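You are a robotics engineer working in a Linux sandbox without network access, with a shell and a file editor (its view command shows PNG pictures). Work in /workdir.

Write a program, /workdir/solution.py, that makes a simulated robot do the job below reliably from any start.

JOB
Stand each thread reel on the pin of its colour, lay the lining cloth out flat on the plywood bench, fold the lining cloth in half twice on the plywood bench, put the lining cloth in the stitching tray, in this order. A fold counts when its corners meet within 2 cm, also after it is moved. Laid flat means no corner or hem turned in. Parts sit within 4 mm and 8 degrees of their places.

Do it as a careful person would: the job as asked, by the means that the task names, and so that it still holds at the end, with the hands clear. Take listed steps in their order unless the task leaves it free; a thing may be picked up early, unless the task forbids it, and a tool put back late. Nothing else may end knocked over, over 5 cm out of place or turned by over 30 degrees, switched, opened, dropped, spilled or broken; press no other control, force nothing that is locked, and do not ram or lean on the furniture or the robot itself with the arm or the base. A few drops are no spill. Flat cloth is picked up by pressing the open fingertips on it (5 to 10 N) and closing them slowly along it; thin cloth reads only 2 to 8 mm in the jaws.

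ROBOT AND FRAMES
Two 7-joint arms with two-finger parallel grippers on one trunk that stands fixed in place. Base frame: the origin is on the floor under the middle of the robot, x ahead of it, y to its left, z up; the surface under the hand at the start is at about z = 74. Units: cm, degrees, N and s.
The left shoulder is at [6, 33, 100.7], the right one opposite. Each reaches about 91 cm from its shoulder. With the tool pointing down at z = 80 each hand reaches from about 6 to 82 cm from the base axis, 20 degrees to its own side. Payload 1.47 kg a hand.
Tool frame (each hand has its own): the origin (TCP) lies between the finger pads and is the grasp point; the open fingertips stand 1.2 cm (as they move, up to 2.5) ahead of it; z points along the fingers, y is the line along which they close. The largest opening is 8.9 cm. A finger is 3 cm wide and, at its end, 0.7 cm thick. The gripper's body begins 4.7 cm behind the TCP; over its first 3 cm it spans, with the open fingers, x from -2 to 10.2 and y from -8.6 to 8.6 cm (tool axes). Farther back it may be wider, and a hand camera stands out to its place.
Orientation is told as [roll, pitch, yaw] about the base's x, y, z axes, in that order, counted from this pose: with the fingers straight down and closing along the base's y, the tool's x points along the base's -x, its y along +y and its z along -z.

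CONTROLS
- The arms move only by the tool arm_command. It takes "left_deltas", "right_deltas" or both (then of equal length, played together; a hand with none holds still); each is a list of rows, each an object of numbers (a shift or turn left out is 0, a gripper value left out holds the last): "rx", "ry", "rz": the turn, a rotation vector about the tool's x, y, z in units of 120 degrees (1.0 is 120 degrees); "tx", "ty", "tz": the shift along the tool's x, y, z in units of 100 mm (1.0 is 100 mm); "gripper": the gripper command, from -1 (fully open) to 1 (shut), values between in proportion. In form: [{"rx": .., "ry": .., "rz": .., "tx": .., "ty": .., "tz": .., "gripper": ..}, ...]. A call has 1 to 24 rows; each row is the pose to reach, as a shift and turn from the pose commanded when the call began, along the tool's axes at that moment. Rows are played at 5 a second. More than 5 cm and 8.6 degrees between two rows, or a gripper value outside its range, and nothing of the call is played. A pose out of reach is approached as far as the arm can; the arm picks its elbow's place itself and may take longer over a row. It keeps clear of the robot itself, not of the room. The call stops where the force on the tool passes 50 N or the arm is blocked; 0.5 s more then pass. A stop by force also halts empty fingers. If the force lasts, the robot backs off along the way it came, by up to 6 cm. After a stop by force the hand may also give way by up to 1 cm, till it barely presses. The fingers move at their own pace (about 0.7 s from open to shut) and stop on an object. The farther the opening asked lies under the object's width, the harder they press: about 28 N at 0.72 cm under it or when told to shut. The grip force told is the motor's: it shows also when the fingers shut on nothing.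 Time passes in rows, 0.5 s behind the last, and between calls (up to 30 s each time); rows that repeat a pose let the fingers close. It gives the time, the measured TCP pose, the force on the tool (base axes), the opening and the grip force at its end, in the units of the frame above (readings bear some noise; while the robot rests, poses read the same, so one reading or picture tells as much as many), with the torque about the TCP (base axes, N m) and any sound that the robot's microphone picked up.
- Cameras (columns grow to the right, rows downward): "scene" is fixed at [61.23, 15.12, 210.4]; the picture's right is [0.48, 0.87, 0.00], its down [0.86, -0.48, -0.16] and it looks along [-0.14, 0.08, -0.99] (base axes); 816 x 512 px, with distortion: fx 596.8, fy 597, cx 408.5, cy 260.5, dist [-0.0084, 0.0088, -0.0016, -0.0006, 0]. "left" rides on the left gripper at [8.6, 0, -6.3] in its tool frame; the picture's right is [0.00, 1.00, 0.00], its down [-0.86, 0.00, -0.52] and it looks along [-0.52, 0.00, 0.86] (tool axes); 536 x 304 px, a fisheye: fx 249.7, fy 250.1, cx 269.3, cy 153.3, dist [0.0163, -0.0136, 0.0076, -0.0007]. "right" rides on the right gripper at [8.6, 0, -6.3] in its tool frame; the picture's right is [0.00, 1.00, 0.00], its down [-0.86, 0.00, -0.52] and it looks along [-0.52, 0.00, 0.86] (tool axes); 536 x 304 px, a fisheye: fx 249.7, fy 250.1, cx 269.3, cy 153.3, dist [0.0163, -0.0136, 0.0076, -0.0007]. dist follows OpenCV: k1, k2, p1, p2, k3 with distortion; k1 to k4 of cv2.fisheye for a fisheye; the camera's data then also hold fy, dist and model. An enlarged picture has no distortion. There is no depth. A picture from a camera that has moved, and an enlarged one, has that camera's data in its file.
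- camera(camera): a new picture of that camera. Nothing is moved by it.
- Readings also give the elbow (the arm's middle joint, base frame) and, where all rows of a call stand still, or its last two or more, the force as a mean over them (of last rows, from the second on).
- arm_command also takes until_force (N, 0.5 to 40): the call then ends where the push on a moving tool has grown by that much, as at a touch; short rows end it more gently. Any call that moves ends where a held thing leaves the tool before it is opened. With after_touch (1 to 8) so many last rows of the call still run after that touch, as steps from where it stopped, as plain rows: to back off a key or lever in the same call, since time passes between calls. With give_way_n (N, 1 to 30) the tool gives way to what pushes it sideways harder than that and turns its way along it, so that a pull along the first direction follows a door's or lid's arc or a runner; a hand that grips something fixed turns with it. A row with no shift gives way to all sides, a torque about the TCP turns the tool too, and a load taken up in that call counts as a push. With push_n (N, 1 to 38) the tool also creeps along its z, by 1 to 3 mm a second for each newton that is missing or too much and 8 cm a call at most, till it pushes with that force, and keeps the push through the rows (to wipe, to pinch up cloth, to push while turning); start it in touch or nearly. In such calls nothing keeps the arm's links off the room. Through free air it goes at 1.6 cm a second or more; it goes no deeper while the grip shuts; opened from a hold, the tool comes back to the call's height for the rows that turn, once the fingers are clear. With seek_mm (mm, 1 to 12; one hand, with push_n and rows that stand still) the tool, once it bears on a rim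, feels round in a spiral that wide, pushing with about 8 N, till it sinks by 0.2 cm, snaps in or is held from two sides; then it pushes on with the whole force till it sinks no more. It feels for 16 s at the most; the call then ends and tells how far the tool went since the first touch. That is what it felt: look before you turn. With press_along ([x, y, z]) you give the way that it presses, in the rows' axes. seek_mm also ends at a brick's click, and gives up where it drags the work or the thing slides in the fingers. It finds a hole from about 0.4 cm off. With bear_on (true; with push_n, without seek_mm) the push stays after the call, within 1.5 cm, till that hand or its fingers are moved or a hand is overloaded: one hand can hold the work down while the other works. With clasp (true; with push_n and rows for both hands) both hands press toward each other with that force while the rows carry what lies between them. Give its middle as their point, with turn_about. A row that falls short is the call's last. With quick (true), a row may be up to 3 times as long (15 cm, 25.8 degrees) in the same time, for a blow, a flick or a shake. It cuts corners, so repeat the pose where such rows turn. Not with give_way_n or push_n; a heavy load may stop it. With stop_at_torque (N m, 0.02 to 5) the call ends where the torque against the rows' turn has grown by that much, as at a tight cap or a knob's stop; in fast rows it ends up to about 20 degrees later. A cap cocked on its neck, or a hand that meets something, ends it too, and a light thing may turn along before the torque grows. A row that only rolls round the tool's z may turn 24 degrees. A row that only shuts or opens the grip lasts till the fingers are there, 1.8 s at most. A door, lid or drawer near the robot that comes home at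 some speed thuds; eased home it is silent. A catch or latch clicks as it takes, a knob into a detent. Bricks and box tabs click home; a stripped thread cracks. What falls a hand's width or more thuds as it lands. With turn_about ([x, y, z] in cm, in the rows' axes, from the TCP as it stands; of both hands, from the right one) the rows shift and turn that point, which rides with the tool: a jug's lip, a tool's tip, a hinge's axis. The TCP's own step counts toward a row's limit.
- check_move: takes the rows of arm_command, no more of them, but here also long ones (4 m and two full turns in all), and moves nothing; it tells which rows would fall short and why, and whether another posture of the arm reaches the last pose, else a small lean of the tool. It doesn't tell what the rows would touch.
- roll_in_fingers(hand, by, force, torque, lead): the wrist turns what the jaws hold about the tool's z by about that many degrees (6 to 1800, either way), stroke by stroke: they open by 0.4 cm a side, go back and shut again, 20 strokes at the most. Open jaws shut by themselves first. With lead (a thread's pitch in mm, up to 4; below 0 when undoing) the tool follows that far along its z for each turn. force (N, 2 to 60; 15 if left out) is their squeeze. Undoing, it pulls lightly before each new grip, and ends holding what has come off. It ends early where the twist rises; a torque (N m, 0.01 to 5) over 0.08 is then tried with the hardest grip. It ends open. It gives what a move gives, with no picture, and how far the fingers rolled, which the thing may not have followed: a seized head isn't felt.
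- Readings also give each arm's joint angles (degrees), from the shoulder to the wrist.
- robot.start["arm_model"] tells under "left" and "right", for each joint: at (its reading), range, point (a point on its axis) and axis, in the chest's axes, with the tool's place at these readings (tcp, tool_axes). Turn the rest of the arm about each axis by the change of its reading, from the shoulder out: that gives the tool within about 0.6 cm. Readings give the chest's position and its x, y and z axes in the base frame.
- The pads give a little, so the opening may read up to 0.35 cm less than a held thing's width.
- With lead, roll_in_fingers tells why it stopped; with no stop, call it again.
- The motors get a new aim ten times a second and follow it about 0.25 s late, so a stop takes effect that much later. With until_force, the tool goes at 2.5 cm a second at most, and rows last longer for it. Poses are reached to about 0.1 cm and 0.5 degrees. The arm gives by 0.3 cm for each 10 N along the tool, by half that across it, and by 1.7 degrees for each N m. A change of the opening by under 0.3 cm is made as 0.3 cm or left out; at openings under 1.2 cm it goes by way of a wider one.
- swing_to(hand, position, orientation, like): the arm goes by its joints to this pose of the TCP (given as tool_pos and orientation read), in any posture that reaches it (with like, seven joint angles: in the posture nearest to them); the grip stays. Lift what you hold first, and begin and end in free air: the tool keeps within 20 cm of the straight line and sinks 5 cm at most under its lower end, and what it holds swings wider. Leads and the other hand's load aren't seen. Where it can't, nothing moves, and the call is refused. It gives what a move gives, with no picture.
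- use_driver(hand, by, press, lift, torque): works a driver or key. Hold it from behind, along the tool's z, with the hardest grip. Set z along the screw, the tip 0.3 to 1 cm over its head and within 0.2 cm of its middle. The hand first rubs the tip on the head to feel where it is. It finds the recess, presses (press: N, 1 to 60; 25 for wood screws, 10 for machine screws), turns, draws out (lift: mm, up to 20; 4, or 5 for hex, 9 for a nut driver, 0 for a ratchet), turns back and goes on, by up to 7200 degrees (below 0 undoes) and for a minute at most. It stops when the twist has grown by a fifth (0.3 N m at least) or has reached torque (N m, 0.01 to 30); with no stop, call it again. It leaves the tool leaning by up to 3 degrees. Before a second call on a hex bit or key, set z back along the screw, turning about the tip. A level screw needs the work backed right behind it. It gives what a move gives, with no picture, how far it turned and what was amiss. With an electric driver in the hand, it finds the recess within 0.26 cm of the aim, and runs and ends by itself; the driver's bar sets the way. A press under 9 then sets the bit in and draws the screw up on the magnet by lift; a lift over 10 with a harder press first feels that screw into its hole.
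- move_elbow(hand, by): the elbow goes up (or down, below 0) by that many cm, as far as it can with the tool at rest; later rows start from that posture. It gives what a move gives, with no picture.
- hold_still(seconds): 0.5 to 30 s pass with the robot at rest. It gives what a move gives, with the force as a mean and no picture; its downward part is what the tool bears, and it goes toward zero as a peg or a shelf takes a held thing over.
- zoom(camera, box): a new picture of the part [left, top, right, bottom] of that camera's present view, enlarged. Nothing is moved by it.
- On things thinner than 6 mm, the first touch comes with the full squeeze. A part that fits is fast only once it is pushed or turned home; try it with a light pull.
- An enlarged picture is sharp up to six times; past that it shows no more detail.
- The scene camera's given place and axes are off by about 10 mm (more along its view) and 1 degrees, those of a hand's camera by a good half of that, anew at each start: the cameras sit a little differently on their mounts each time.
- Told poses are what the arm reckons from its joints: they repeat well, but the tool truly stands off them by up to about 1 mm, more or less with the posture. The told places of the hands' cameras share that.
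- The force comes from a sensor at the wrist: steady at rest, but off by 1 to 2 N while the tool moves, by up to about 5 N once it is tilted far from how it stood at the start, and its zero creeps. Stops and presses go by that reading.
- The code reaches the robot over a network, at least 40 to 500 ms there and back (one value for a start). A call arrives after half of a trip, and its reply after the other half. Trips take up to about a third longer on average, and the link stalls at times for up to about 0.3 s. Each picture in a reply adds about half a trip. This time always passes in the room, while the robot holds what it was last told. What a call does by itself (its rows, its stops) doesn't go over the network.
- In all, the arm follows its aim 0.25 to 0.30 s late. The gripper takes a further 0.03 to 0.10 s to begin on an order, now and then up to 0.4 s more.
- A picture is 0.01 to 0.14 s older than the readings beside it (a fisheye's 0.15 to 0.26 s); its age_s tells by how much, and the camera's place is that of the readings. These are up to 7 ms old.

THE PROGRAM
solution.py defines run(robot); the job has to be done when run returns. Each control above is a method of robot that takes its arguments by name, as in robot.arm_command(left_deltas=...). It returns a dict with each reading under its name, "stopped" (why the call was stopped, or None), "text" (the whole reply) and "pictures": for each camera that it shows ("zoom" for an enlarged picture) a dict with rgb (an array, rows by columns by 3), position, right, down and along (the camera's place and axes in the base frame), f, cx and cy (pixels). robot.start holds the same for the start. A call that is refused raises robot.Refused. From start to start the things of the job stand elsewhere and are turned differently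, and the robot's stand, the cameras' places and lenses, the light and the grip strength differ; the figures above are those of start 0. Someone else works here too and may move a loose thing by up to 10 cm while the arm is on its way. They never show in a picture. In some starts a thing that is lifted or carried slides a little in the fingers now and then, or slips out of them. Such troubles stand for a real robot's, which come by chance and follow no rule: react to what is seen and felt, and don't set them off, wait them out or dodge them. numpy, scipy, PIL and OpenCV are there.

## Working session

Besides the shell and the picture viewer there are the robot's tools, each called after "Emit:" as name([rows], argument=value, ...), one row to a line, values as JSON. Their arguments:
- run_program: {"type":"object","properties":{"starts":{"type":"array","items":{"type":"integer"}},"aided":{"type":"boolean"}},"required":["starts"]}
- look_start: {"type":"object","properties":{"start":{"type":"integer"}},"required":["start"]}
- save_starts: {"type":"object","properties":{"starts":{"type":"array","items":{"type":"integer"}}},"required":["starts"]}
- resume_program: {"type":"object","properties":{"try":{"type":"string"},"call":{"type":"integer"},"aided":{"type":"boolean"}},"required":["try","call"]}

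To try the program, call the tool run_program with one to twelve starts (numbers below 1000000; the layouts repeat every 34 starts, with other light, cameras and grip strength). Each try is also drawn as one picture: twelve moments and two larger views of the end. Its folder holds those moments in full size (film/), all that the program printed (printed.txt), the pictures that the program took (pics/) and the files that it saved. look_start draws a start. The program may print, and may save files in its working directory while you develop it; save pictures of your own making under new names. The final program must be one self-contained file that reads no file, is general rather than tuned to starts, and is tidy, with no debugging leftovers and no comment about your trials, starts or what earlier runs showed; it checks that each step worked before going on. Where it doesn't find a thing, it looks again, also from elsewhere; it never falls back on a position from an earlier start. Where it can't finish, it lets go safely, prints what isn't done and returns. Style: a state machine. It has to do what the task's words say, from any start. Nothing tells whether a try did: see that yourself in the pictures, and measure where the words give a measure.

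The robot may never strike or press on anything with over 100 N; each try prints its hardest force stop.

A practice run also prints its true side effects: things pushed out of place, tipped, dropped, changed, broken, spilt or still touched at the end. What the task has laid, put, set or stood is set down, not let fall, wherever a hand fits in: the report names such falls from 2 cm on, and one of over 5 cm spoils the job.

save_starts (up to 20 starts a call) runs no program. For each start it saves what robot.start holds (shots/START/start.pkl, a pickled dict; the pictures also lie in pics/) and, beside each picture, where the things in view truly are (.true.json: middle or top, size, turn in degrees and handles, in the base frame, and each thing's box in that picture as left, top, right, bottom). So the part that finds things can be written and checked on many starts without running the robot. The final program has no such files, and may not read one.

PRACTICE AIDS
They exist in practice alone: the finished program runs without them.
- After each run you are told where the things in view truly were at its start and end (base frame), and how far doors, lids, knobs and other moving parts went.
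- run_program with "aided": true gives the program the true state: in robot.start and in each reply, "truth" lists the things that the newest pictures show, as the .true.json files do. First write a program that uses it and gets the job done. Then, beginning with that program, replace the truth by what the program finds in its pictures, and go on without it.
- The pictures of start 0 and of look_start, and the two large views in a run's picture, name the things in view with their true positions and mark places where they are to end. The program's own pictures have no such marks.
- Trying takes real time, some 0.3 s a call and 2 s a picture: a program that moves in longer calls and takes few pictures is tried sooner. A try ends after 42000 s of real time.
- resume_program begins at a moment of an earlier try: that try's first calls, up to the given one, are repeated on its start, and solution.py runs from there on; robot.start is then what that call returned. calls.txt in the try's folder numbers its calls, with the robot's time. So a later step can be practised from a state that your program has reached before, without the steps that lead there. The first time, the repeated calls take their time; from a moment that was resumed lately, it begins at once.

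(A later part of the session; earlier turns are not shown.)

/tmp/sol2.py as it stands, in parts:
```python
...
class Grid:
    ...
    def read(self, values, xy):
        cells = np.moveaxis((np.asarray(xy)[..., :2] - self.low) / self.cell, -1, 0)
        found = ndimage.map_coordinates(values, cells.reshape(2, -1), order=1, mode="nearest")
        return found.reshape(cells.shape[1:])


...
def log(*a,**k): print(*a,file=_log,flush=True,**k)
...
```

```bash
cd /workdir/dev; python lk.py 112 210#215 216#184 219#405 219#412 219#438 226#227 226#241 226#250 226#269 232#322 232#372 220#204 210#470 207#193 207#242 207#308 219#150 206#545 size=260 cols=6 2>&1 | tail -3; cp ../tmp/a.png ../tmp/b.png; python wc.py 112 206#258 206#328 206#398 206#455 206#529 206#646 219#513 220#328 2>&1 | tail -12
```

```text
206#258 [37.41 43.13 37.05 43.5 ] corner [0.11 0.36 1.07 0.31] rim 0.73 true off 1.0 z 75.7 tb False [0, 0, 0, 0] [[29.0, 28.0], [30.0, -9.0], [73.0, -9.0], [73.0, 29.0]]
206#328 [37.33 43.5  37.01 43.56] corner [0.17 0.27 1.06 0.21] rim 0.7 true off 0.9 z 75.8 tb False [0, 0, 0, 0] [[27.0, 27.0], [27.0, -10.0], [71.0, -9.0], [70.0, 28.0]]
206#398 [37.26 43.24 37.28 43.62] corner [0.13 0.17 1.1  0.34] rim 0.79 true off 1.1 z 75.8 tb False [0, 0, 0, 0] [[28.0, 27.0], [29.0, -10.0], [72.0, -9.0], [71.0, 28.0]]
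206#455 [37.7  43.25 37.09 42.04] corner [0.18 0.18 1.1  0.12] rim 1.41 true off 0.2 z 74.1 tb False [0, 0, 0, 0] [[27.0, 24.0], [32.0, -13.0], [75.0, -8.0], [69.0, 29.0]]
206#529 [37.38 43.54 37.36 43.66] corner [0.16 0.13 0.91 0.42] rim 0.62 true off 0.8 z 75.3 tb False [0, 0, 0, 0] [[28.0, 28.0], [28.0, -10.0], [72.0, -9.0], [71.0, 29.0]]
206#646 [42.91 37.25 43.09 37.61] corner [1.47 0.53 0.43 0.59] rim 1.11 true off 2.8 z 74.1 tb False [0, 0, 0, 0] [[26.0, 31.0], [27.0, -12.0], [64.0, -12.0], [64.0, 31.0]]
219#513 [37.28 40.52 36.61 43.12] corner [0.41 0.21 0.08 0.1 ] rim 2.6 true off 0.6 z 74.1 tb False [0, 0, 4, 0] [[24.0, 23.0], [24.0, -14.0], [65.0, -14.0], [67.0, 22.0]]
220#328 [37.01 41.7  37.6  41.89] corner [0.84 0.37 0.54 0.65] rim 0.82 true off 0.5 z 74.1 tb False [0, 0, 0, 35] [[27.0, -8.0], [64.0, -9.0], [67.0, 32.0], [29.0, 34.0]]
```

View /workdir/tmp/b.png

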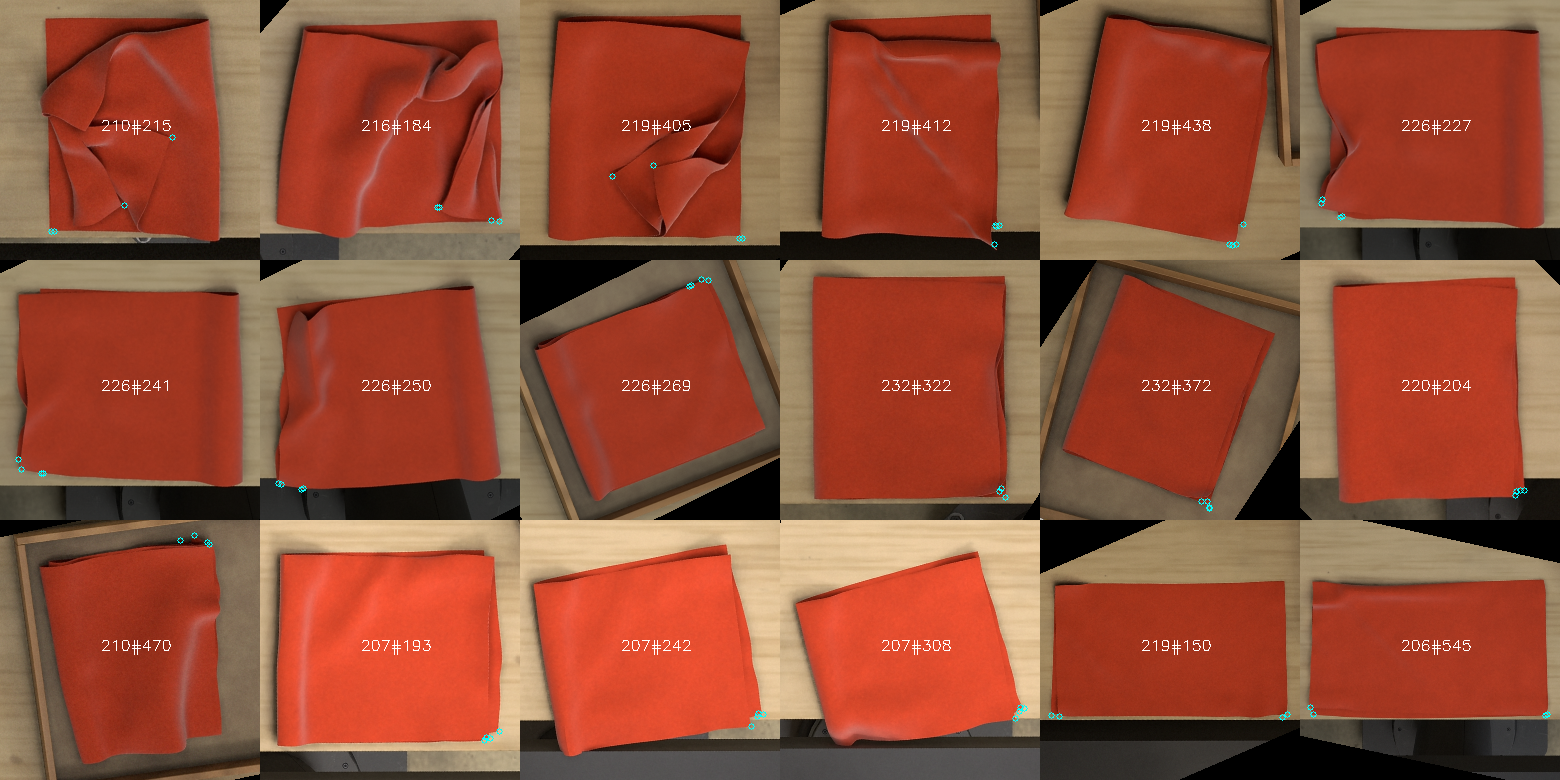

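View /workdir/tmp/a.png

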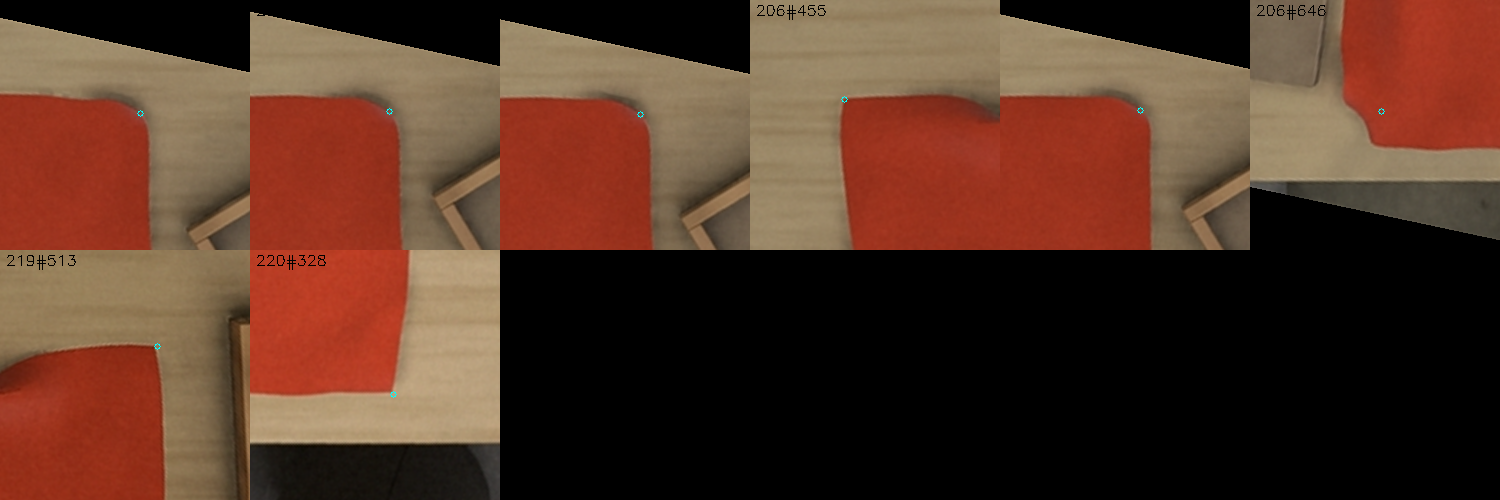

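```bash
cd /workdir/dev; cat > ov.py <<'E'
import sys,re,glob,numpy as np
np.set_printoptions(precision=1,suppress=True)
out=[]
for d in sorted(sum([glob.glob(f'/workdir/runs/{r}_start*') for r in sys.argv[1:]],[])):
    L=open(d+'/log.txt').read().split('\n'); C=None; st=''; cur=None; last=''
    for i,l in enumerate(L):
        if l.startswith('STATE'):
            st=l.split()[1]
            if st!='look_at_cloth': last=st
            if st=='lift_cloth': cur=None
        if l.startswith('  LOOK'):
            m=re.search(r'#(\d+) area (\d+) sides \[(.*?)\] uneven (\S+) folds (\S+) stuck \d+ (.*)',l); t=eval(m[6]); C=t and np.array(t[1]); n=m[1]
            if cur is not None and C is not None and int(m[2])<600:
                D=C[k]-C[ko].mean(0)
                cur.append(f"{last[:2]+last.split('_')[-1][:1]}#{n} a{m[2]} {D@u}|{(D@v).mean():.1f} S{np.linalg.norm(C[:,None]-C,axis=2).max():.1f}")
        if l.startswith('  PINCH') and st=='fold_again' and C is not None:
            m=re.search(r'PINCH (\w+) spot \[\s*(\S+)\s+(\S+)\s*\] in (\S+) .*open (\S+) F (\S+) h(\S+) lean \[(.*)\] -> w (\S+)',l)
            s=np.array([float(m[2]),float(m[3])]); a=np.radians(float(m[4])); u=np.array([np.cos(a),np.sin(a),0]); v=np.array([1,0,0])
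            o=np.argsort(np.linalg.norm(C[:,:2]-s,axis=1)); k,ko=o[:2],o[2:]
            cur=[f"w{m[9]:4} {d.split('/')[-1][:3]} {d.split('start')[-1]:>3} {m[1][0]}{m[4]:>3}"]; out.append(cur)
for o in sorted(out):
    if len(o)>1: print(' '.join(o[:4]+o[4:][-1:]))
E
python ov.py 104 110 112 | cut -c1-230; grep -n -A60 "LOOK #220 " ../runs/112_start206/log.txt | grep -v "^.*      C " | cut -c1-170 | sed -n 1,30p
```

```text
w0.29 112 210 l 92 foa#215 a377 [ -7.3 -12.5]|6.2 S15.6 stc#222 a424 [  3.1 -11.2]|5.4 S16.8 stc#231 a385 [ 3.4 -5.1]|9.3 S18.4 pae#250 a430 [6.1 0.5]|13.2 S23.6
w0.32 110  27 l 92 foa#313 a419 [-13.1   1.9]|3.7 S16.8 stc#320 a415 [-14.2   2.5]|7.0 S18.6 stc#327 a437 [-20.1   0.8]|3.7 S21.7 pae#348 a477 [-21.3   0.3]|6.7 S23.0
w0.32 112 226 l 92 foa#227 a398 [1.8 2. ]|1.4 S2.7 pae#241 a414 [2.2 2. ]|0.9 S2.8 pue#250 a395 [2.3 2.1]|0.5 S2.5 put#269 a408 [-2.1 -1.3]|0.7 S2.3
w0.35 104  13 l 90 foa#130 a398 [ 0.7 -6.8]|3.3 S9.6 pae#144 a399 [ 0.7 -8.3]|2.4 S10.3
w0.35 104  26 l 90 foa#301 a412 [-0.9 -1.3]|-0.5 S2.2 pae#313 a412 [-0.9 -1.2]|-0.3 S2.2 pue#323 a394 [-0.9 -1.3]|-1.3 S2.5 pue#335 a347 [-0.8 -1.2]|-1.6 S2.4
w0.36 112 207 r-91 foa#193 a401 [1.4 0.5]|0.4 S1.7 stc#201 a433 [ 0.7 -1.9]|-1.0 S4.1 stc#208 a414 [ 0.8 -0.3]|-0.3 S2.0 put#326 a533 [13.9 37.6]|8.8 S40.8
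w0.38 110   4 l 90 foa#216 a392 [-5.1 -8.2]|2.2 S8.9 stc#225 a421 [0.8 1.1]|-0.8 S1.8 pae#227 a421 [0.8 1.1]|-0.8 S1.8
w0.38 110   7 l-92 foa#491 a413 [0.3 0.8]|0.3 S1.8 pae#503 a414 [0.2 0.7]|0.2 S1.4 pue#513 a406 [-0.2  0.5]|-0.2 S1.6 pue#581 a367 [-0.8  0. ]|-1.0 S2.6
w0.38 110  33 l-91 foa#321 a415 [0.7 0.4]|0.2 S1.4 pae#333 a417 [0.9 0.6]|0.1 S1.2 pue#343 a402 [0.7 0.4]|-0.3 S1.4 put#362 a403 [-0.7 -0.6]|-0.1 S1.5
w0.39 104   8 l-91 foa#200 a413 [-0.2 -0.7]|0.7 S1.6 pae#212 a415 [-0.1 -0.6]|-0.1 S0.9 pue#221 a406 [-0.2 -0.6]|-0.2 S1.0 put#240 a405 [-0.2  0.1]|-0.3 S0.7
w0.4  104  25 l 91 foa#306 a416 [ 0.4 -0.2]|0.0 S1.1
w0.4  104  25 r-92 foa#120 a416 [-0.  -0.2]|0.1 S0.8 pae#132 a418 [-0.  -0.2]|-0.0 S0.8 pue#141 a358 [-0.1 -0.3]|-1.1 S1.6
w0.4  104  30 l-90 foa#164 a409 [ 0.6 -9.2]|1.6 S10.2 pae#176 a412 [0.6 0. ]|0.2 S1.2 pue#185 a359 [ 0.4 -0.3]|-0.6 S1.6
w0.4  110  10 l 92 foa#400 a410 [0.8 1.2]|0.5 S2.0 pae#412 a411 [0.9 1.2]|0.4 S1.9 pue#424 a414 [0.  0.4]|0.1 S1.5 pue#501 a337 [3.  2.2]|0.7 S5.1
w0.4  112 207 r-92 foa#477 a405 [0.7 0.6]|0.6 S1.1 pae#489 a406 [0.6 0.3]|-0.1 S0.7 pue#498 a407 [ 0.3 -0. ]|-0.1 S0.3 put#518 a405 [ 0.2 -0.4]|-0.5 S0.8
w0.4  112 232 l-90 foa#322 a408 [-0.4 -0.6]|0.8 S2.1 pae#334 a409 [-0.4 -0.6]|0.5 S1.8 pue#344 a404 [-0.5 -0.8]|0.2 S2.1 put#372 a403 [-0.2 -0.9]|0.8 S2.0
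w0.41 104  11 l-91 foa#223 a411 [-1.3 -0.8]|1.5 S3.1 pae#235 a412 [-1.7 -0.8]|1.2 S2.9 pue#244 a383 [-1.9 -0.8]|-0.2 S2.9 pue#253 a335 [-2.  -0.8]|-1.4 S3.2
w0.41 104  32 l-91 foa#141 a411 [0.7 0.2]|0.3 S1.1 pae#155 a412 [0.6 0.2]|0.2 S1.0 pue#165 a406 [ 0.4 -0.1]|0.1 S0.9 pue#174 a370 [0.4 0. ]|0.1 S0.9
w0.41 112 219 r-91 foa#405 a407 [ -8.8 -12.8]|6.6 S14.2 stc#412 a404 [-0.1 -0.3]|-1.1 S2.5 stc#419 a421 [2.7 5.7]|3.7 S7.1 pae#438 a395 [1.3 0.6]|1.2 S2.8
w0.44 104  13 l 91 foa#251 a411 [0.4 0.1]|0.3 S0.7 pae#265 a412 [ 0.3 -0.2]|-0.1 S0.5 pue#275 a393 [ 0.1 -0.3]|-0.1 S0.5 pue#284 a338 [ 0.  -0.4]|-0.2 S0.7
w0.44 110  21 l 90 foa#352 a414 [0.3 0.8]|-1.9 S4.1 pae#364 a415 [0.2 0.7]|-2.1 S4.4 pue#374 a280 [-1.3 -0.7]|-2.0 S5.1
w0.44 112 220 l-90 foa#426 a412 [-0.4  0.5]|0.0 S1.1 pae#438 a415 [-0.6  0.3]|-0.2 S0.9 pue#448 a408 [-0.8  0.2]|-0.3 S1.0 put#467 a411 [-0.6 -0.1]|-0.0 S0.8
w0.44 112 220 l-91 foa#161 a416 [-0.4 -0.5]|0.0 S1.0 pae#173 a418 [-0.5 -0.5]|-0.2 S1.0 pue#183 a413 [-0.6 -0.7]|-0.3 S1.3 pat#216 a387 [0.5 0.7]|-0.4 S2.0
w0.45 110   7 r 90 foa#253 a411 [ 0.4 -0.5]|0.1 S0.9 pae#255 a411 [ 0.4 -0.5]|0.1 S0.9
w0.48 112 211 r-91 foa#255 a422 [1.3 1.6]|1.4 S2.2 pae#267 a424 [1.2 1.6]|1.2 S2.1 pue#276 a422 [1.1 1.5]|1.1 S1.9 put#327 a412 [-0.3 -0.5]|-1.0 S1.3
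w0.48 112 216 r-93 foa#184 a368 [-5.4 -5.2]|1.2 S5.9 stc#191 a385 [-2.4 -2.2]|6.9 S8.0 stc#198 a428 [8. 8.]|3.6 S9.7 stc#205 a454 [16.2  9.1]|9.0 S21.3
w0.52 110  29 r-92 foa#138 a410 [1.  0.8]|0.5 S1.3 pae#150 a412 [0.9 0.7]|0.3 S1.2 pue#159 a403 [0.3 0.1]|0.1 S0.7 put#275 a403 [0.3 0.1]|0.1 S0.6
w0.53 110  18 r-90 foa#256 a412 [0.6 0.4]|-0.2 S0.7 pae#268 a413 [0.6 0.2]|-0.3 S0.8 pue#277 a416 [-0.2 -0.7]|-0.5 S1.1 put#295 a412 [0.1 0.1]|-0.9 S1.3
w0.53 112 210 l 90 foa#424 a410 [0.2 0.1]|-0.3 S1.1 pae#438 a412 [ 0.1 -0.1]|-0.7 S1.0 pue#450 a414 [-0.7 -1. ]|-0.9 S1.6 put#470 a374 [-2.5 -2.2]|-0.5 S3.4
w0.53 112 233 r-90 foa#185 a414 [0.4 1. ]|-0.2 S1.2 pae#197 a415 [0.2 0.8]|-0.2 S1.1 pue#207 a419 [-1.2 -0.4]|-0.6 S1.6 put#235 a411 [0.6 0.3]|-0.1 S1.5
w0.55 104   1 r-91 foa#139 a406 [-0.2 -9.5]|2.0 S10.5 pae#151 a410 [ -0.3 -10.3]|2.2 S11.4
w0.6  110  29 r-92 foa#517 a409 [1.1 0.2]|1.2 S3.4 pae#529 a410 [1.3 0.6]|0.7 S2.5
w0.64 112 235 r-91 foa#461 a411 [0.5 0.3]|0.6 S1.1 pae#473 a411 [0.5 0.3]|0.5 S1.0 pue#482 a407 [-0.1 -0.3]|0.2 S1.5 put#501 a406 [-0.2 -0.5]|0.3 S1.0
w0.68 112 218 r-91 foa#161 a419 [0.6 0.5]|0.4 S1.5 pae#173 a422 [0.7 0.6]|0.2 S1.3 pue#184 a416 [-0.2 -0.3]|-0.1 S1.2 put#204 a408 [-0.2 -0.2]|-0.2 S1.0
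423:  LOOK #220 area 1604 sides [37.43 42.13 36.95 43.63] uneven 1.1 folds None stuck 0 (0.98, [[72.8, 28.4, 74.1], [71.9, -8.0, 75.8], [29.5, -9.0, 74.1], [29.8, 28.0, 7
424-STATE pat_corners
425-  #221 [497.4s real 1084 cpu 21] swing  L [34.11 -5.69 91.04] h-43 l[ 0. -0.] w5.95 F[0.  0.4 0.7] T[-0.06  0.02  0.01] dq 74 off 0.5
426-  #222 [498.5s real 1085 cpu 21] arm_c  L [34.05 -5.73 83.42] h-43 l[-0.  0.] w0.0 F[-0.2  0.8  0.4] T[-0.07  0.1   0.02]
428-  #223 [501.3s real 1087 cpu 21] arm_c {'until_force': 15.0} L [34.18 -5.75 78.23] h-43 l[ 0. -0.] w0.0 F[-0.1  0.6  1. ] T[-0.07  0.08  0.01]
430-  #224 [502.5s real 1090 cpu 21] arm_c  L [34.1  -5.82 76.53] h-43 l[ 0. -0.] w0.0 F[0.1 0.1 4. ] T[-0.09  0.04  0.01]
432-  #225 [503.3s real 1093 cpu 21] arm_c  L [34.1  -5.82 76.52] h-43 l[ 0. -0.] w0.0 F[-0.5  1.1  8.8] T[-0.06 -0.02  0.02]
434-  #226 [509.5s real 1110 cpu 21] arm_c  L [32.86 -7.07 78.43] h-43 l[-0. -0.] w0.0 F[ 0.   0.2 -0.1] T[-0.04  0.01  0.01]
436-  #227 [511.5s real 1114 cpu 21] arm_c  L [31.79 -8.15 78.35] h-43 l[-0. -0.] w0.0 F[0.1 0.3 0.4] T[-0.06  0.01  0.02]
438-  #228 [512.9s real 1115 cpu 21] arm_c  L [31.91 -8.14 91.06] h-43 l[ 0. -0.] w0.0 F[0.4 0.3 0.7] T[-0.08 -0.01  0.02]
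440-  #229 [515.5s real 1117 cpu 21] swing  L [34.16 43.23 94.99] h5 l[-0.  0.] w0.0 F[0.2 0.8 0.4] T[-0.12 -0.05  0.01] dq 74 off 0.1
441-  #230 [518.9s real 1121 cpu 22] swing  R [ 45.11 -32.02  99.98] h0 l[ 0. -0.] w6.0 F[ 0.8 -0.8  0. ] T[ 0.12 -0.11 -0.01] dq 59 off 0.3
442-  #231 [521.2s real 1123 cpu 22] swing  R [69.12 -4.94 90.92] h46 l[-0. -0.] w6.0 F[ 1.4 -0.4 -0.2] T[ 0.16 -0.09 -0.01] dq 81 off 1.5
443-  #232 [522.5s real 1124 cpu 22] arm_c  R [69.1  -5.08 83.39] h46 l[0. 0.] w0.0 F[ 1.  -0.3  0. ] T[ 0.13 -0.06 -0.01]
445-  #233 [526.0s real 1127 cpu 22] arm_c {'until_force': 15.0} R [69.27 -4.78 78.35] h45 l[0. 0.] w0.0 F[ 0.9 -0.5  0.5] T[ 0.14 -0.03 -0.01]
447-  #234 [527.2s real 1130 cpu 22] arm_c  R [69.24 -4.99 76.53] h45 l[0. 0.] w0.0 F[ 0.2 -0.7  2.9] T[ 0.12 -0.03  0.  ]
449-  #235 [528.0s real 1132 cpu 22] arm_c  R [69.28 -4.97 76.52] h45 l[0. 0.] w0.0 F[-0.9 -1.1  6.3] T[ 0.13 -0.13  0.  ]
451-  #236 [533.6s real 1149 cpu 22] arm_c  R [70.39 -6.16 78.44] h45 l[-0.  0.] w0.0 F[ 1.2 -0.2  0.3] T[ 0.14 -0.1   0.  ]
453-  #237 [535.7s real 1154 cpu 22] arm_c  R [71.46 -7.24 78.27] h45 l[-0. -0.] w0.0 F[ 0.8 -0.5 -0.5] T[ 0.14 -0.03 -0.01]
455-  #238 [537.7s real 1157 cpu 22] arm_c  R [71.46 -7.24 90.96] h46 l[-0. -0.] w0.0 F[ 0.9 -0.7  0.1] T[ 0.17 -0.01 -0.  ]
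457-  #239 [540.8s real 1160 cpu 22] swing  R [32.56 23.88 90.93] h46 l[11. 11.] w0.0 F[ 1.  -0.5  0.1] T[ 0.15 -0.04  0.  ] dq 68 off 2.3
458-  #240 [541.8s real 1161 cpu 22] arm_c  R [32.5  24.   83.83] h47 l[11. 12.] w0.0 F[ 1.2 -0.8 -0.1] T[ 0.21 -0.02 -0.01]
460-  #241 [545.3s real 1163 cpu 22] arm_c {'until_force': 15.0} R [32.45 23.99 78.61] h47 l[11. 12.] w0.0 F[ 0.8 -0.6  0. ] T[ 0.15  0.   -0.01]
462-  #242 [546.5s real 1166 cpu 22] arm_c  R [32.53 23.93 76.81] h46 l[11. 12.] w0.0 F[ 0.7 -1.7  4. ] T[ 0.09 -0.01 -0.02]
464-  #243 [552.0s real 1179 cpu 22] arm_c  R [31.28 25.04 78.66] h46 l[11. 11.] w0.0 F[ 0.9 -0.6  0.2] T[ 0.15 -0.02  0.  ]
466-  #244 [554.0s real 1183 cpu 22] arm_c  R [30.16 26.24 78.73] h46 l[11. 11.] w0.0 F[ 0.7 -0.4  0.1] T[ 0.1  -0.01 -0.  ]
468-  #245 [555.2s real 1184 cpu 22] arm_c  R [30.07 26.15 90.92] h46 l[11. 11.] w0.0 F[ 0.9 -0.3 -0.1] T[ 0.11 -0.05  0.  ]
470-  #246 [557.0s real 1185 cpu 22] swing  R [ 53.34 -31.88  97.4 ] h3 l[  4. -18.] w0.0 F[ 1.4 -0.7  0.2] T[ 0.09 -0.2  -0.02] dq 46 off 0.5
471-  #247 [558.7s real 1187 cpu 22] swing  R [ 20.82 -58.92 100.97] h-45 l[ 0. -0.] w0.0 F[ 0.8 -0.5  0.2] T[-0.05 -0.15  0.  ] dq 44 off 1.8
472-  #248 [561.0s real 1189 cpu 22] swing  L [69.31 24.76 90.88] h-45 l[-0. -0.] w0.0 F[-0.1  0.6 -0.2] T[-0.06  0.07  0.01] dq 74 off 0.3
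```

```bash
cd /workdir/dev; cat > sg.py <<'E'
import sys,re,glob,numpy as np
np.set_printoptions(precision=1,suppress=True)
out=[]
for d in sorted(sum([glob.glob(f'/workdir/runs/{r}_start*') for r in sys.argv[1:]],[])):
    try: L=open(d+'/log.txt').read().split('\n')
    except OSError: continue
    last='';strip=None
    for i,l in enumerate(L):
        if l.startswith('STATE'):
            st=l.split()[1]
            if st!='look_at_cloth': last=st
        if l.startswith('  LOOK'):
            m=re.search(r'#(\d+) area (\d+) sides \[(.*?)\] uneven (\S+) folds (\S+) stuck \d+ (.*)',l)
            if not m: continue
            t=eval(m[6]); C=t and np.array(t[1]); s=np.array(m[3].split(),float)
            if last=='fold_once': strip=s
            if last in('pat_ends','pat_in_tray') and C is not None and strip is not None and float(m[4])<2 and int(m[2])<450:
                S=np.linalg.norm(C[:,None]-C,axis=2).max(); S2=np.linalg.norm(C[:,None,:2]-C[:,:2],axis=2).max()
                if s[0]+s[2]>s[1]+s[3]: s=np.roll(s,1)
                out.append((last,S,f"{last[:8]} {d.split('/')[-1][:3]} {d.split('start')[-1]:>3}#{m[1]:3} S{S:.1f} xy{S2:.1f} a{m[2]} short {np.sort(s[[0,2]])} long {np.sort(s[[1,3]])} un {m[4]} strip {np.sort(strip)}"))
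for o in sorted(out): print(o[2])
E
python sg.py 09? 10? 11? | cut -c1-150
```

```text
pat_ends 104  13#265 S0.5 xy0.5 a412 short [18.4 19.1] long [21.7 21.8] un 0.7 strip [21.5 21.6 37.2 38. ]
pat_ends 112 207#489 S0.7 xy0.7 a406 short [18.3 19. ] long [21.5 21.6] un 0.6 strip [21.4 21.5 36.9 37.8]
pat_ends 110  18#268 S0.8 xy0.7 a413 short [18.2 19.1] long [21.9 22. ] un 0.8 strip [21.6 21.8 37.4 37.9]
pat_ends 104  25#132 S0.8 xy0.8 a418 short [18.6 19.3] long [21.5 22.1] un 0.4 strip [21.4 21.7 36.9 38.3]
pat_ends 112 220#438 S0.9 xy0.9 a415 short [18.8 19.2] long [21.6 21.7] un 0.5 strip [21.5 21.7 37.4 37.6]
pat_ends 104   8#212 S0.9 xy0.9 a415 short [18.7 18.8] long [21.9 21.9] un 0.4 strip [21.6 21.9 37.4 37.7]
pat_ends 110   7#255 S0.9 xy0.9 a411 short [18.6 18.7] long [21.5 22.1] un 0.3 strip [18.4 18.4 42.8 43.4]
pat_ends 104  32#155 S1.0 xy0.8 a412 short [18.6 19.1] long [21.6 21.7] un 0.3 strip [21.5 21.6 37.1 37.5]
pat_ends 112 210#438 S1.0 xy1.0 a412 short [18.4 19.4] long [21.3 22.3] un 1.7 strip [21.2 21.5 37.2 38.1]
pat_ends 112 220#173 S1.0 xy0.8 a418 short [18.8 18.9] long [21.9 22. ] un 0.6 strip [21.6 21.6 37.1 37.9]
pat_ends 112 235#473 S1.0 xy1.0 a411 short [18.6 18.9] long [21.4 22. ] un 0.6 strip [21.5 21.7 37.  38.1]
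pat_ends 112 233#197 S1.1 xy1.1 a415 short [18.6 19. ] long [21.4 22.3] un 0.6 strip [21.6 21.7 37.4 37.7]
pat_ends 110  29#150 S1.2 xy1.1 a412 short [18.6 19.1] long [21.1 22.1] un 0.5 strip [21.5 21.7 37.  38. ]
pat_ends 110  33#333 S1.2 xy1.0 a417 short [18.6 19. ] long [21.4 22.4] un 0.3 strip [18.6 18.7 43.3 43.5]
pat_ends 104  30#176 S1.2 xy0.7 a412 short [18.8 19. ] long [21.4 21.7] un 0.2 strip [21.4 21.6 37.4 37.5]
pat_ends 112 218#173 S1.3 xy1.1 a422 short [18.8 19.3] long [21.7 22.1] un 0.5 strip [21.6 21.7 37.2 38. ]
pat_ends 110   7#503 S1.4 xy0.8 a414 short [18.7 19.4] long [21.3 21.7] un 0.4 strip [21.5 21.6 37.  37.9]
pat_ends 110   4#227 S1.8 xy1.5 a421 short [18.6 18.9] long [22.  22.5] un 0.7 strip [21.5 21.7 37.4 37.5]
pat_ends 112 232#334 S1.8 xy0.9 a409 short [18.7 18.8] long [21.4 21.7] un 0.3 strip [21.6 21.6 37.2 37.7]
pat_ends 110  10#412 S1.9 xy1.4 a411 short [18.5 19.1] long [21.5 21.7] un 0.4 strip [18.6 18.6 43.3 44.3]
pat_ends 112 207#220 S2.0 xy1.9 a414 short [18.9 19.4] long [20.8 22.2] un 1.4 strip [18.5 18.6 42.6 43.8]
pat_ends 112 211#267 S2.1 xy2.1 a424 short [18.7 19.4] long [22.  22.1] un 1.1 strip [21.  22.  37.1 37.6]
pat_ends 104  26#313 S2.2 xy1.5 a412 short [18.6 19.2] long [21.1 22.2] un 0.5 strip [21.6 21.6 37.2 38. ]
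pat_ends 110  29#529 S2.5 xy1.6 a410 short [18.6 18.9] long [21.3 21.9] un 0.6 strip [21.3 21.6 37.2 37.9]
pat_ends 112 219#438 S2.8 xy2.7 a395 short [18.  18.5] long [21.2 21.6] un 0.6 strip [21.3 21.7 37.  37.7]
pat_ends 112 226#241 S2.8 xy2.8 a414 short [18.1 19.3] long [21.9 22.1] un 0.6 strip [18.5 18.6 43.  44.2]
pat_ends 104  11#235 S2.9 xy2.8 a412 short [18.5 19.1] long [21.6 21.7] un 0.3 strip [21.6 21.7 37.2 38. ]
pat_ends 110  21#364 S4.4 xy4.4 a415 short [18.4 19.3] long [21.6 22. ] un 0.5 strip [18.5 18.7 42.8 43.8]
pat_ends 104  13#144 S10.3 xy10.3 a399 short [18.  18.5] long [21.3 21.9] un 0.9 strip [21.5 21.5 37.1 37.4]
pat_ends 104   1#151 S11.4 xy11.4 a410 short [18.6 18.8] long [21.3 22.1] un 0.5 strip [20.8 21.7 36.6 37.8]
pat_in_t 112 220#216 S2.0 xy1.1 a387 short [14.7 19.9] long [21.9 23. ] un 1.3 strip [21.6 21.6 37.1 37.9]
```

```bash
cut -c1-170 /tmp/m1 | head -40; echo; cut -c1-170 /tmp/m2 | head -40; cat /workdir/dev/dry12.py | head -70; cat /workdir/dev/rp.py
```

```text
0 | 20 | patrlll(1s) | f1D n7 [33. 37.]/98 free0(3s) | f2 -14 l l7 room1.7 L31 s5 | p[-2.  4.]o8 | D23 l l16 room1.3 y56 (0, 45, 0) L20 s3 r1.1(9s)
1 | 20 | patlrll(3s) | f1D n1 [32.  9.]/90 free2(1s) | f2 14 r l7 room0.9 L31 s5 | p[-3. 12.]o8 | D23 r l0 room0.9 y5 (0, 45, 0) L0 s3 r1.1(3s)
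2 | 24 | patlrll(2s) | f1D n1 [37.  2.]/90 free2(1s) | f2 14 r l0 room1.9 L30 s5 | p[-3. 12.]o8 | D30 r l0 room2.2 y-2 (0, 45, 0) L0 s0 r1.6(3s)
3 | 20 | patlrrl(2s) | f1D n1 [32.  8.]/90 free2(1s) | f2 -14 l l7 room0.9 L31 s5 | p[ -3. -16.]o8 | D23 r l7 room1.0 y8 (0, 45, 0) L7 s0 r1.2(6s)
4 | 24 | patlrll(2s) | f1D n1 [36. 18.]/90 free1(2s) | f2 14 l l7 room2.2 L31 s5 | p[-2.  8.]o8 | D30 r l0 room1.5 y11 (0, 45, 0) L15 s3 r0.8(3s)
5 | 20 | patlrrl(2s) | f1D n2 [32.  4.]/90 free2(2s) | f2 14 l l7 room1.2 L31 s5 | p[-3. 12.]o8 | D23 r l7 room0.5 y1 (0, 45, 0) L7 s0 r0.3(7s)
6 | 20 | patlrrl(2s) | f1D n1 [32.  6.]/90 free2(1s) | f2 -14 l l7 room0.8 L31 s5 | p[ -3. -12.]o8 | D23 l l28 room0.4 y10 (0, 45, 0) L28 s0 r1.6(3s)
7 | 20 | patrllr(3s) | f1D n1 [32.  6.]/90 free2(1s) | f2 14 r l0 room0.2 L30 s5 | p[-3. 12.]o8 | D23 r l28 room1.1 y3 (0, 45, 0) L28 s3 r1.2(3s)
8 | 24 | patlrrl(2s) | f1D n1 [37.  9.]/90 free2(1s) | f2 14 l l0 room1.3 L30 s5 | p[-3. 12.]o8 | D30 r l0 room1.7 y5 (0, 45, 0) L0 s3 r1.1(3s)
9 | 24 | patlrrl(2s) | f1D n1 [37.  0.]/90 free2(1s) | f2 -14 l l7 room2.1 L31 s5 | p[ -3. -12.]o8 | D30 r l0 room2.3 y4 (0, 45, 0) L0 s3 r0.9(3s)
10 | 20 | patlrll(2s) | f1D n1 [32.  4.]/90 free2(2s) | f2 -14 l l7 room0.8 L31 s5 | p[ -3. -12.]o8 | D23 r l7 room1.0 y8 (0, 45, 0) L7 s3 r1.2(4s)
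11 | 20 | patlrll(2s) | f1D n1 [32. 11.]/90 free2(1s) | f2 -14 l l7 room0.9 L31 s5 | p[ -3. -12.]o8 | D23 l l28 room0.8 y15 (0, 45, 0) L28 s0 r1.5(3s)
12 | 24 | patlrrl(1s) | f1D n1 [37. -0.]/90 free2(2s) | f2 14 r l0 room1.8 L30 s5 | p[-3. 12.]o8 | D30 r l0 room1.4 y-4 (0, 30, 20) L20 s0 r0.5(11s)
13 | 24 | patlrll(2s) | f1D n1 [37. 11.]/90 free2(1s) | f2 -14 l l7 room1.3 L31 s5 | p[ -3. -12.]o8 | D30 l l28 room0.0 y15 (0, 45, 0) L28 s0 r2.9(3s)
14 | 24 | patllll(1s) | f1D n1 [37.  4.]/90 free2(2s) | f2 -14 l l0 room1.9 L30 s5 | p[ -3. -12.]o8 | D30 r l0 room2.2 y8 (0, 45, 0) L15 s3 r0.7(3s)
15 | 20 | patlrrl(2s) | f1D n1 [32.  3.]/90 free2(2s) | f2 14 r l16 room0.8 L22 s5 | p[-3. 12.]o8 | D23 r l7 room1.0 y-1 (0, 45, 0) L7 s3 r1.4(3s)
16 | 24 | patlrll(1s) | f1D n1 [37.  9.]/90 free2(1s) | f2 14 l l0 room1.3 L30 s5 | p[-3. 12.]o8 | D30 r l0 room1.6 y5 (0, 45, 0) L0 s0 r1.6(3s)
17 | 24 | patlrrl(2s) | f1D n1 [37.  8.]/90 free2(1s) | f2 -14 l l7 room1.0 L31 s5 | p[ -3. -12.]o8 | D30 l l28 room0.0 y12 (0, 45, 0) L28 s0 r1.5(4s)
18 | 24 | patlrrl(1s) | f1D n1 [36.  6.]/90 free1(1s) | f2 14 l l0 room1.3 L30 s5 | p[-2.  8.]o8 | D30 r l28 room0.0 y-2 (0, 45, 0) L28 s0 r0.8(7s)
19 | 24 | patllll(2s) | f1D n1 [37. 11.]/90 free2(1s) | f2 -14 l l7 room3.1 L31 s5 | p[ -3. -12.]o8 | D30 l l28 room0.1 y15 (0, 45, 0) L28 s0 r1.7(3s)
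20 | 24 | patlrrl(1s) | f1D n1 [37. 10.]/90 free2(2s) | f2 -14 l l0 room1.8 L30 s5 | p[ -3. -12.]o8 | D30 l l16 room0.1 y14 (0, 30, 20) L14 s0 r2.2(5s)
21 | 24 | patllll(1s) | f1D n1 [37.  9.]/90 free2(1s) | f2 14 l l0 room1.3 L30 s5 | p[-3. 12.]o8 | D30 r l0 room2.2 y5 (0, 45, 0) L0 s3 r1.6(4s)
22 | 24 | patlrrl(2s) | f1D n1 [37.  0.]/90 free2(2s) | f2 -14 l l7 room2.1 L31 s5 | p[ -3. -12.]o8 | D30 r l0 room2.3 y4 (0, 45, 0) L0 s3 r1.3(4s)
23 | 20 | patlrrl(2s) | f1D n4 [34.  4.]/90 free0(2s) | f2 -14 r l0 room1.7 L0 s5 | p[ -4. -15.]o0 | D23 r l0 room0.8 y5 (0, 45, 0) L15 s3 r0.7(4s)
24 | 24 | patlrrl(1s) | f1D n1 [37.  1.]/90 free2(2s) | f2 14 r l0 room1.9 L30 s5 | p[-3. 12.]o8 | D30 r l0 room2.2 y-2 (0, 45, 0) L15 s3 r0.7(4s)
25 | 20 | patlrrl(2s) | f1D n1 [32.  0.]/90 free2(2s) | f2 14 r l7 room0.9 L31 s5 | p[-3. 12.]o8 | D23 r l0 room0.9 y-4 (0, 45, 0) L0 s3 r0.7(4s)
26 | 24 | patlrll(2s) | f1D n1 [37. 11.]/90 free2(1s) | f2 14 l l0 room1.1 L30 s5 | p[-3. 12.]o8 | D30 r l0 room2.2 y7 (0, 45, 0) L0 s3 r1.7(4s)
27 | 24 | patrrll(2s) | f1D n1 [37. 11.]/90 free2(1s) | f2 -14 l l16 room0.7 L34 s5 | p[ -3. -12.]o0 | D30 r l7 room0.0 y15 (0, 45, 0) L7 s3 r1.9(4s)
28 | 20 | patllll(1s) | f1D n1 [32. 15.]/90 free2(2s) | f2 -14 l l16 room1.6 L34 s5 | p[ -3. -16.]o8 | D23 l l28 room0.8 y15 (0, 30, 0) L28 s0 r1.6(5s)
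29 | 20 | patlrrl(2s) | f1D n1 [32.  3.]/90 free2(1s) | f2 14 r l7 room1.1 L31 s5 | p[-3. 12.]o8 | D23 r l7 room1.0 y-1 (0, 45, 0) L7 s0 r1.4(4s)
30 | 20 | patllll(1s) | f1D n1 [32. 19.]/90 free2(1s) | f2 14 l l7 room0.5 L31 s5 | p[-3. 12.]o8 | D23 l l28 room0.8 y15 (0, 30, 0) L28 s3 r1.1(4s)
31 | 24 | patlrrl(1s) | f1D n1 [37.  0.]/90 free2(2s) | f2 14 r l7 room1.1 L31 s5 | p[-3. 12.]o8 | D30 r l0 room1.8 y-4 (0, 45, 0) L0 s3 r1.3(4s)
32 | 24 | patrlll(1s) | f1D n1 [36. 28.]/90 free1(1s) | f2 14 l l0 room1.2 L0 s5 | p[-2.  6.]o0 | D30 l l28 room0.0 y18 (0, 45, 0) L28 s3 r1.1(8s)
33 | 24 | patlrll(2s) | f1D n1 [37. 15.]/90 free2(2s) | f2 14 l l0 room1.0 L30 s5 | p[-3. 12.]o8 | D30 r l7 room1.6 y11 (0, 45, 0) L7 s3 r1.5(3s)

0 | 20 | patrll(1s) | Setback('NOFOLD')
1 | 20 | patlrll(3s) | f1D n1 [31.  8.]/90 free2(1s) | f2 -17 l l16 room1.5 L34 s5 | p[ -3. -20.]o8 | D23 r l0 room0.7 y8 (0, 45, 0) L15 s3 r0.8(7s)
2 | 24 | patlr(1s) | f1D n1 [36.  3.]/90 free2(1s) | f2 17 r l7 room1.2 L31 s5 | p[-3. 14.]o8 | D30 r l0 room2.2 y-2 (0, 45, 0) L15 s3 r0.7(3s)
3 | 20 | patlrll(3s) | f1D n1 [31. 10.]/90 free2(1s) | f2 -17 l l16 room1.3 L34 s5 | p[ -3. -22.]o0 | D23 r l0 room0.7 y7 (0, 45, 0) L0 s0 r0.7(7s)
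4 | 24 | patlll(1s) | f1D n1 [37. 10.]/82 free0(1s) | f2 17 l l0 room2.4 L30 s5 | p[-2. 18.]o8 | D30 r l7 room1.6 y11 (0, 45, 0) L16 s3 r2.4(3s)
5 | 20 | patlll(1s) | f1D n1 [31.  0.]/90 free2(2s) | f2 -17 l l16 room2.4 L34 s5 | p[ -3. -14.]o8 | D23 r l7 room0.3 y5 (0, 30, 20) L25 s0 r1.2(12s)
6 | 20 | patlrll(2s) | f1D n1 [31.  9.]/90 free2(2s) | f2 -17 l l16 room1.1 L34 s5 | p[ -3. -14.]o8 | D23 l l28 room0.8 y15 (0, 45, 0) L28 s3 r1.6(4s)
7 | 20 | patrrlr(2s) | f1D n9 [31.  6.]/90 free-0(6s) | f2 -17 r l0 room0.2 L0 s5 | Setback('NOPUSH [31. 17.]')
8 | 24 | patlrl(2s) | f1D n1 [36.  7.]/90 free2(1s) | f2 17 l l0 room0.7 L30 s5 | p[-3. 14.]o8 | D30 r l0 room2.2 y2 (0, 45, 0) L0 s3 r3.0(3s)
9 | 24 | patlrrl(1s) | f1D n1 [36.  1.]/90 free2(2s) | f2 -17 l l7 room2.5 L31 s5 | p[ -3. -14.]o8 | D30 r l0 room2.2 y6 (0, 45, 0) L0 s3 r1.8(3s)
10 | 20 | patllll(1s) | f1D n1 [31.  7.]/90 free2(2s) | f2 -17 l l16 room2.3 L34 s5 | p[ -3. -16.]o8 | D23 r l7 room0.1 y10 (0, 45, 0) L17 s3 r1.6(5s)
11 | 20 | patlrll(3s) | f1D n1 [31. 13.]/90 free2(1s) | f2 17 l l16 room0.4 L34 s5 | p[-3. 14.]o8 | D23 r l7 room1.0 y9 (0, 45, 0) L7 s3 r1.7(4s)
12 | 24 | patrlll(1s) | f1D n1 [36. -0.]/90 free2(2s) | f2 17 r l0 room1.5 L30 s5 | p[-3. 14.]o8 | D30 r l0 room1.0 y-5 (0, 30, 0) L15 s3 r0.1(10s)
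13 | 24 | patllll(1s) | f1D n1 [36. 14.]/90 free2(2s) | f2 -17 l l7 room1.4 L31 s5 | p[ -3. -16.]o8 | D30 l l28 room0.1 y17 (0, 45, 0) L28 s0 r3.4(4s)
14 | 24 | patlll(2s) | f1D n1 [36.  5.]/90 free2(1s) | f2 17 r l0 room1.5 L30 s5 | p[-3. 14.]o8 | D30 r l0 room2.1 y0 (0, 45, 0) L15 s3 r0.7(3s)
15 | 20 | patlrrl(2s) | f1D n2 [31.  4.]/90 free1(2s) | f2 -17 r l0 room0.8 L0 s5 | Setback('NOPUSH [31. 15.]')
16 | 24 | patrll(1s) | f1D n1 [36.  8.]/90 free2(1s) | f2 17 l l0 room0.5 L30 s5 | p[-3. 14.]o8 | D30 r l0 room2.1 y3 (0, 45, 0) L0 s3 r1.6(3s)
17 | 24 | patlrl(2s) | f1TD n1 [37.  8.]/90 free2(2s) | f2 -14 l l7 room0.9 L31 s5 | p[ -3. -12.]o8 | D30 l l28 room0.0 y12 (0, 45, 0) L28 s0 r1.5(5s)
18 | 24 | patlr(2s) | f1D n1 [36.  4.]/90 free2(1s) | f2 16 r l7 room0.6 L31 s5 | p[-3. 14.]o8 | D30 r l0 room2.2 y-1 (0, 45, 0) L15 s3 r1.7(3s)
19 | 24 | patllll(2s) | f1D n1 [36. 13.]/90 free2(2s) | f2 -17 l l7 room2.0 L31 s5 | p[ -3. -16.]o8 | D30 l l28 room0.1 y16 (0, 45, 0) L28 s0 r3.4(4s)
20 | 24 | patrlll(2s) | f1TD n1 [37. 10.]/90 free2(2s) | f2 -14 l l0 room1.8 L30 s5 | p[ -3. -12.]o8 | D30 l l16 room0.1 y14 (0, 30, 20) L14 s0 r2.2(5s)
21 | 24 | patlll(1s) | f1D n1 [36. 10.]/90 free2(2s) | f2 17 r l0 room1.1 L30 s5 | p[-3. 14.]o8 | D30 r l0 room2.2 y5 (0, 45, 0) L15 s3 r2.4(4s)
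22 | 24 | patlrrl(2s) | f1D n1 [36.  0.]/90 free2(1s) | f2 -17 l l0 room1.2 L30 s5 | p[ -3. -14.]o8 | D30 r l0 room2.2 y5 (0, 45, 0) L15 s3 r2.6(3s)
23 | 20 | patlrl(2s) | f1D n18 [55.  2.]/106 free-2(9s) | f2 17 r l0 room1.1 L15 s5 | Setback('NOPUSH [58. -8.]')
24 | 24 | patlrrl(2s) | f1D n1 [36.  3.]/90 free2(2s) | f2 17 r l7 room1.2 L31 s5 | p[-3. 14.]o8 | D30 r l0 room2.1 y-2 (0, 45, 0) L15 s3 r2.4(3s)
25 | 20 | patlrrl(1s) | f1D n1 [31.  0.]/90 free2(2s) | f2 17 r l16 room1.6 L34 s5 | p[-3. 14.]o8 | D23 r l0 room0.9 y-5 (0, 45, 0) L0 s3 r1.3(4s)
26 | 24 | patllll(1s) | f1D n1 [36. 11.]/90 free2(2s) | f2 17 l l7 room2.1 L31 s5 | p[-3. 14.]o8 | D30 r l0 room2.2 y7 (0, 45, 0) L0 s3 r3.0(5s)
27 | 24 | patrrl(2s) | f1TD n1 [37. 11.]/90 free2(2s) | f2 -14 l l16 room0.8 L34 s5 | p[ -3. -12.]o0 | D30 l l28 room0.0 y15 (0, 30, 0) L28 s0 r1.5(4s)
28 | 20 | patllll(1s) | f1D n1 [31. 15.]/90 free2(1s) | f2 17 l l16 room1.5 L34 s5 | p[-3. 14.]o8 | D23 r l7 room0.3 y10 (0, 45, 0) L17 s3 r0.6(6s)
29 | 20 | patllll(1s) | f1D n1 [31.  3.]/90 free2(1s) | f2 -17 l l16 room2.2 L34 s5 | p[ -3. -16.]o8 | D23 r l0 room0.8 y7 (0, 45, 0) L0 s3 r2.1(5s)
30 | 20 | patlll(1s) | f1D n3 [31.  8.]/82 free-1(2s) | f2 17 l l16 room0.8 L34 s5 | p[-1.  6.]o8 | D23 r l0 room0.6 y-3 (0, 45, 0) L0 s3 r1.5(3s)
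31 | 24 | patlrrl(2s) | f1D n1 [36.  1.]/90 free2(1s) | f2 -17 l l7 room0.3 L31 s5 | p[ -3. -14.]o8 | D30 r l0 room2.1 y6 (0, 45, 0) L0 s3 r1.7(3s)
32 | 24 | patrl(1s) | f1D n15 [40. 29.]/90 free-2(6s) | Setback('NOF2')
33 | 24 | patllll(1s) | f1D n1 [36. 18.]/90 free2(1s) | f2 17 l l7 room1.8 L31 s5 | p[-3. 14.]o8 | D30 r l7 room0.2 y13 (0, 45, 0) L17 s3 r0.7(3s)
"""folds, push and tray on the kinematic mock"""
from why import *
def rect(c,yaw,w,d): return G['Frame'](np.array(c),yaw).place([(0,-w/2),(d,-w/2),(d,w/2),(0,w/2)])
if __name__=='__main__':
  for n in map(int,sys.argv[1:]):
    m,j,p,C0=dry_job(n,.3); C=C0[:,:2]; out=[n,f'{p.corner[0]:.0f}']; t0=time.process_time(); stretchy(j); T=[0]
    if os.environ.get('WIDE'): C=rect(j.places_to_lay(43)[0].centre,j.places_to_lay(43)[0].yaw,43,37.1)
    def lap(): t=time.process_time(); d=t-max(T[0],t0); T[0]=t; return f'({d:.0f}s)'
    tk=j.take; taken=[]; j.take=lambda r:(taken.append(r),tk(r))[1]
    sl=j.slide; j.slide=lambda r:(taken.append(r),sl(r))[1]
    hr=j.hang_routes; H=[]; j.hang_routes=lambda *a:(H.append(a),hr(*a))[1]
    HOW={}; KEEP=[]; tr=j.tray_route; j.tray_route=lambda l,*c:(KEEP.append(tr(l,*c)),HOW.__setitem__(id(KEEP[-1]),c),KEEP[-1])[2]
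    def info(): r=taken[-1][0]; return f'{r.hand[0]} l{length(r.note[1].lean):.0f} room{r.room:.1f}'
    try:
        j.cloth=outline(C); park(p); ap=j.approach; A=[]; j.approach=lambda r:(A.append(r),ap(r))[1]; j.pat_corners(); out.append('pat'+''.join(r[0].hand[0] for r in A)+lap()); park(p)
        if j.fold_once()!=j.look_at_cloth: raise G['Setback']('NOFOLD')
        _,fr,half,draped=H[-1]; S=fr.place(G['rectangle'](-half,half))
        out.append(f'f1{"T" if abs(_[0].sweep[1])>.7 else ""}{"D" if draped else ""} n{len(H)} {fr.centre.round()}/{fr.yaw:.0f} free{p.bare(fr.place(G["filling"](-half,half))).min():.0f}'+lap())
        for first in eval(os.environ.get("FIRST","(0,1)")):
          try:
            j.cloth=outline(S); park(p); j.tries['pinches']=first; j.tries['pushes']=0; j.packet=None; j.ridge=0.1
            if j.fold_again()!=j.look_at_cloth: raise G['Setback']('NOF2')
            s=fr.local(taken[-1][0].note[0].spot)[0]; r=taken[-1][0]; out.append(f'f2 {s:.0f} '+info()+f' L{length(r.keys[-2].lean):.0f} s{length(r.keys[-2].pos-r.keys[-3].pos):.0f}')
            C=fr.place(G['rectangle']((-half[0],-half[1]),(0,half[1])) if s>0 else G['rectangle']((0,-half[1]),half))
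            j.toward_fold=-taken[-1][0].note[0].sweep; j.holding={}; j.cloth=outline(C); park(p); j.cloth=outline(C); park(p)
            while (nx:=j.push_to_edge())==j.look_at_cloth:
                r=taken[-1][0]; d=(r.keys[2].pos-r.keys[1].pos)[:2]; d=d-(.3+.5+j.cloth.unevenness if d@j.toward_fold>0 else 1.5+j.cloth.unevenness)*G['unit'](d); C=C+d; out.append(f'p{d.round()}o{r.note[0].opening:.0f}')
                j.cloth=outline(C); park(p)
            if nx!=j.put_in_tray: raise G['Setback'](f'NOPUSH {C.mean(0).round()}')
            j.put_in_tray()
            r=taken[-1][0]; y=j.routes[1]; out.append(f"D{r.note[0].cant:.0f} "+info()+f' y{r.note[0].spot[1]:.0f} {HOW[id(y)]} L{length(y.keys[-3].lean):.0f} s{length(y.keys[-3].pos-y.keys[-4].pos):.0f} r{y.room:.1f}'+lap())
          except G['Setback'] as e: out.append(repr(e)); j.holding={}
    except G['Setback'] as e: out.append(repr(e))
    print(*out,sep=' | ',flush=True)
from why import *
import lib
def moment(run,n,held=.3):
    V=lib.run_views(run)
    for c,(e,w) in V.cal['cams'].items(): V.cams[c].wood=np.array(w,np.float32)
    v=V[n]; g=lib.Grid((15,-70),(105,70),.5); P=g.points(74.2); P=P[lib.largest_patch(lib.cloth_share(v.tones_at(P))>.5)][:,:2]
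    o=G['Outline'](v,P.min(0)-4,P.max(0)+4)
    m,j,p,C0=dry_job(int(run.split('start')[1])%34,held); stretchy(j)
    for t in V.J[n-1].get('truth',[]):
        if t['name']=='stitching tray' and 'centre' in t: p.tray=G['Frame'](np.array(t['centre'][:2]),t['yaw'])
        if t['name']=='reel board': p.board=G['Frame'](np.array(t['centre'][:2]),t['yaw']+90)
    park(p); j.cloth=o
    return m,j,p
```

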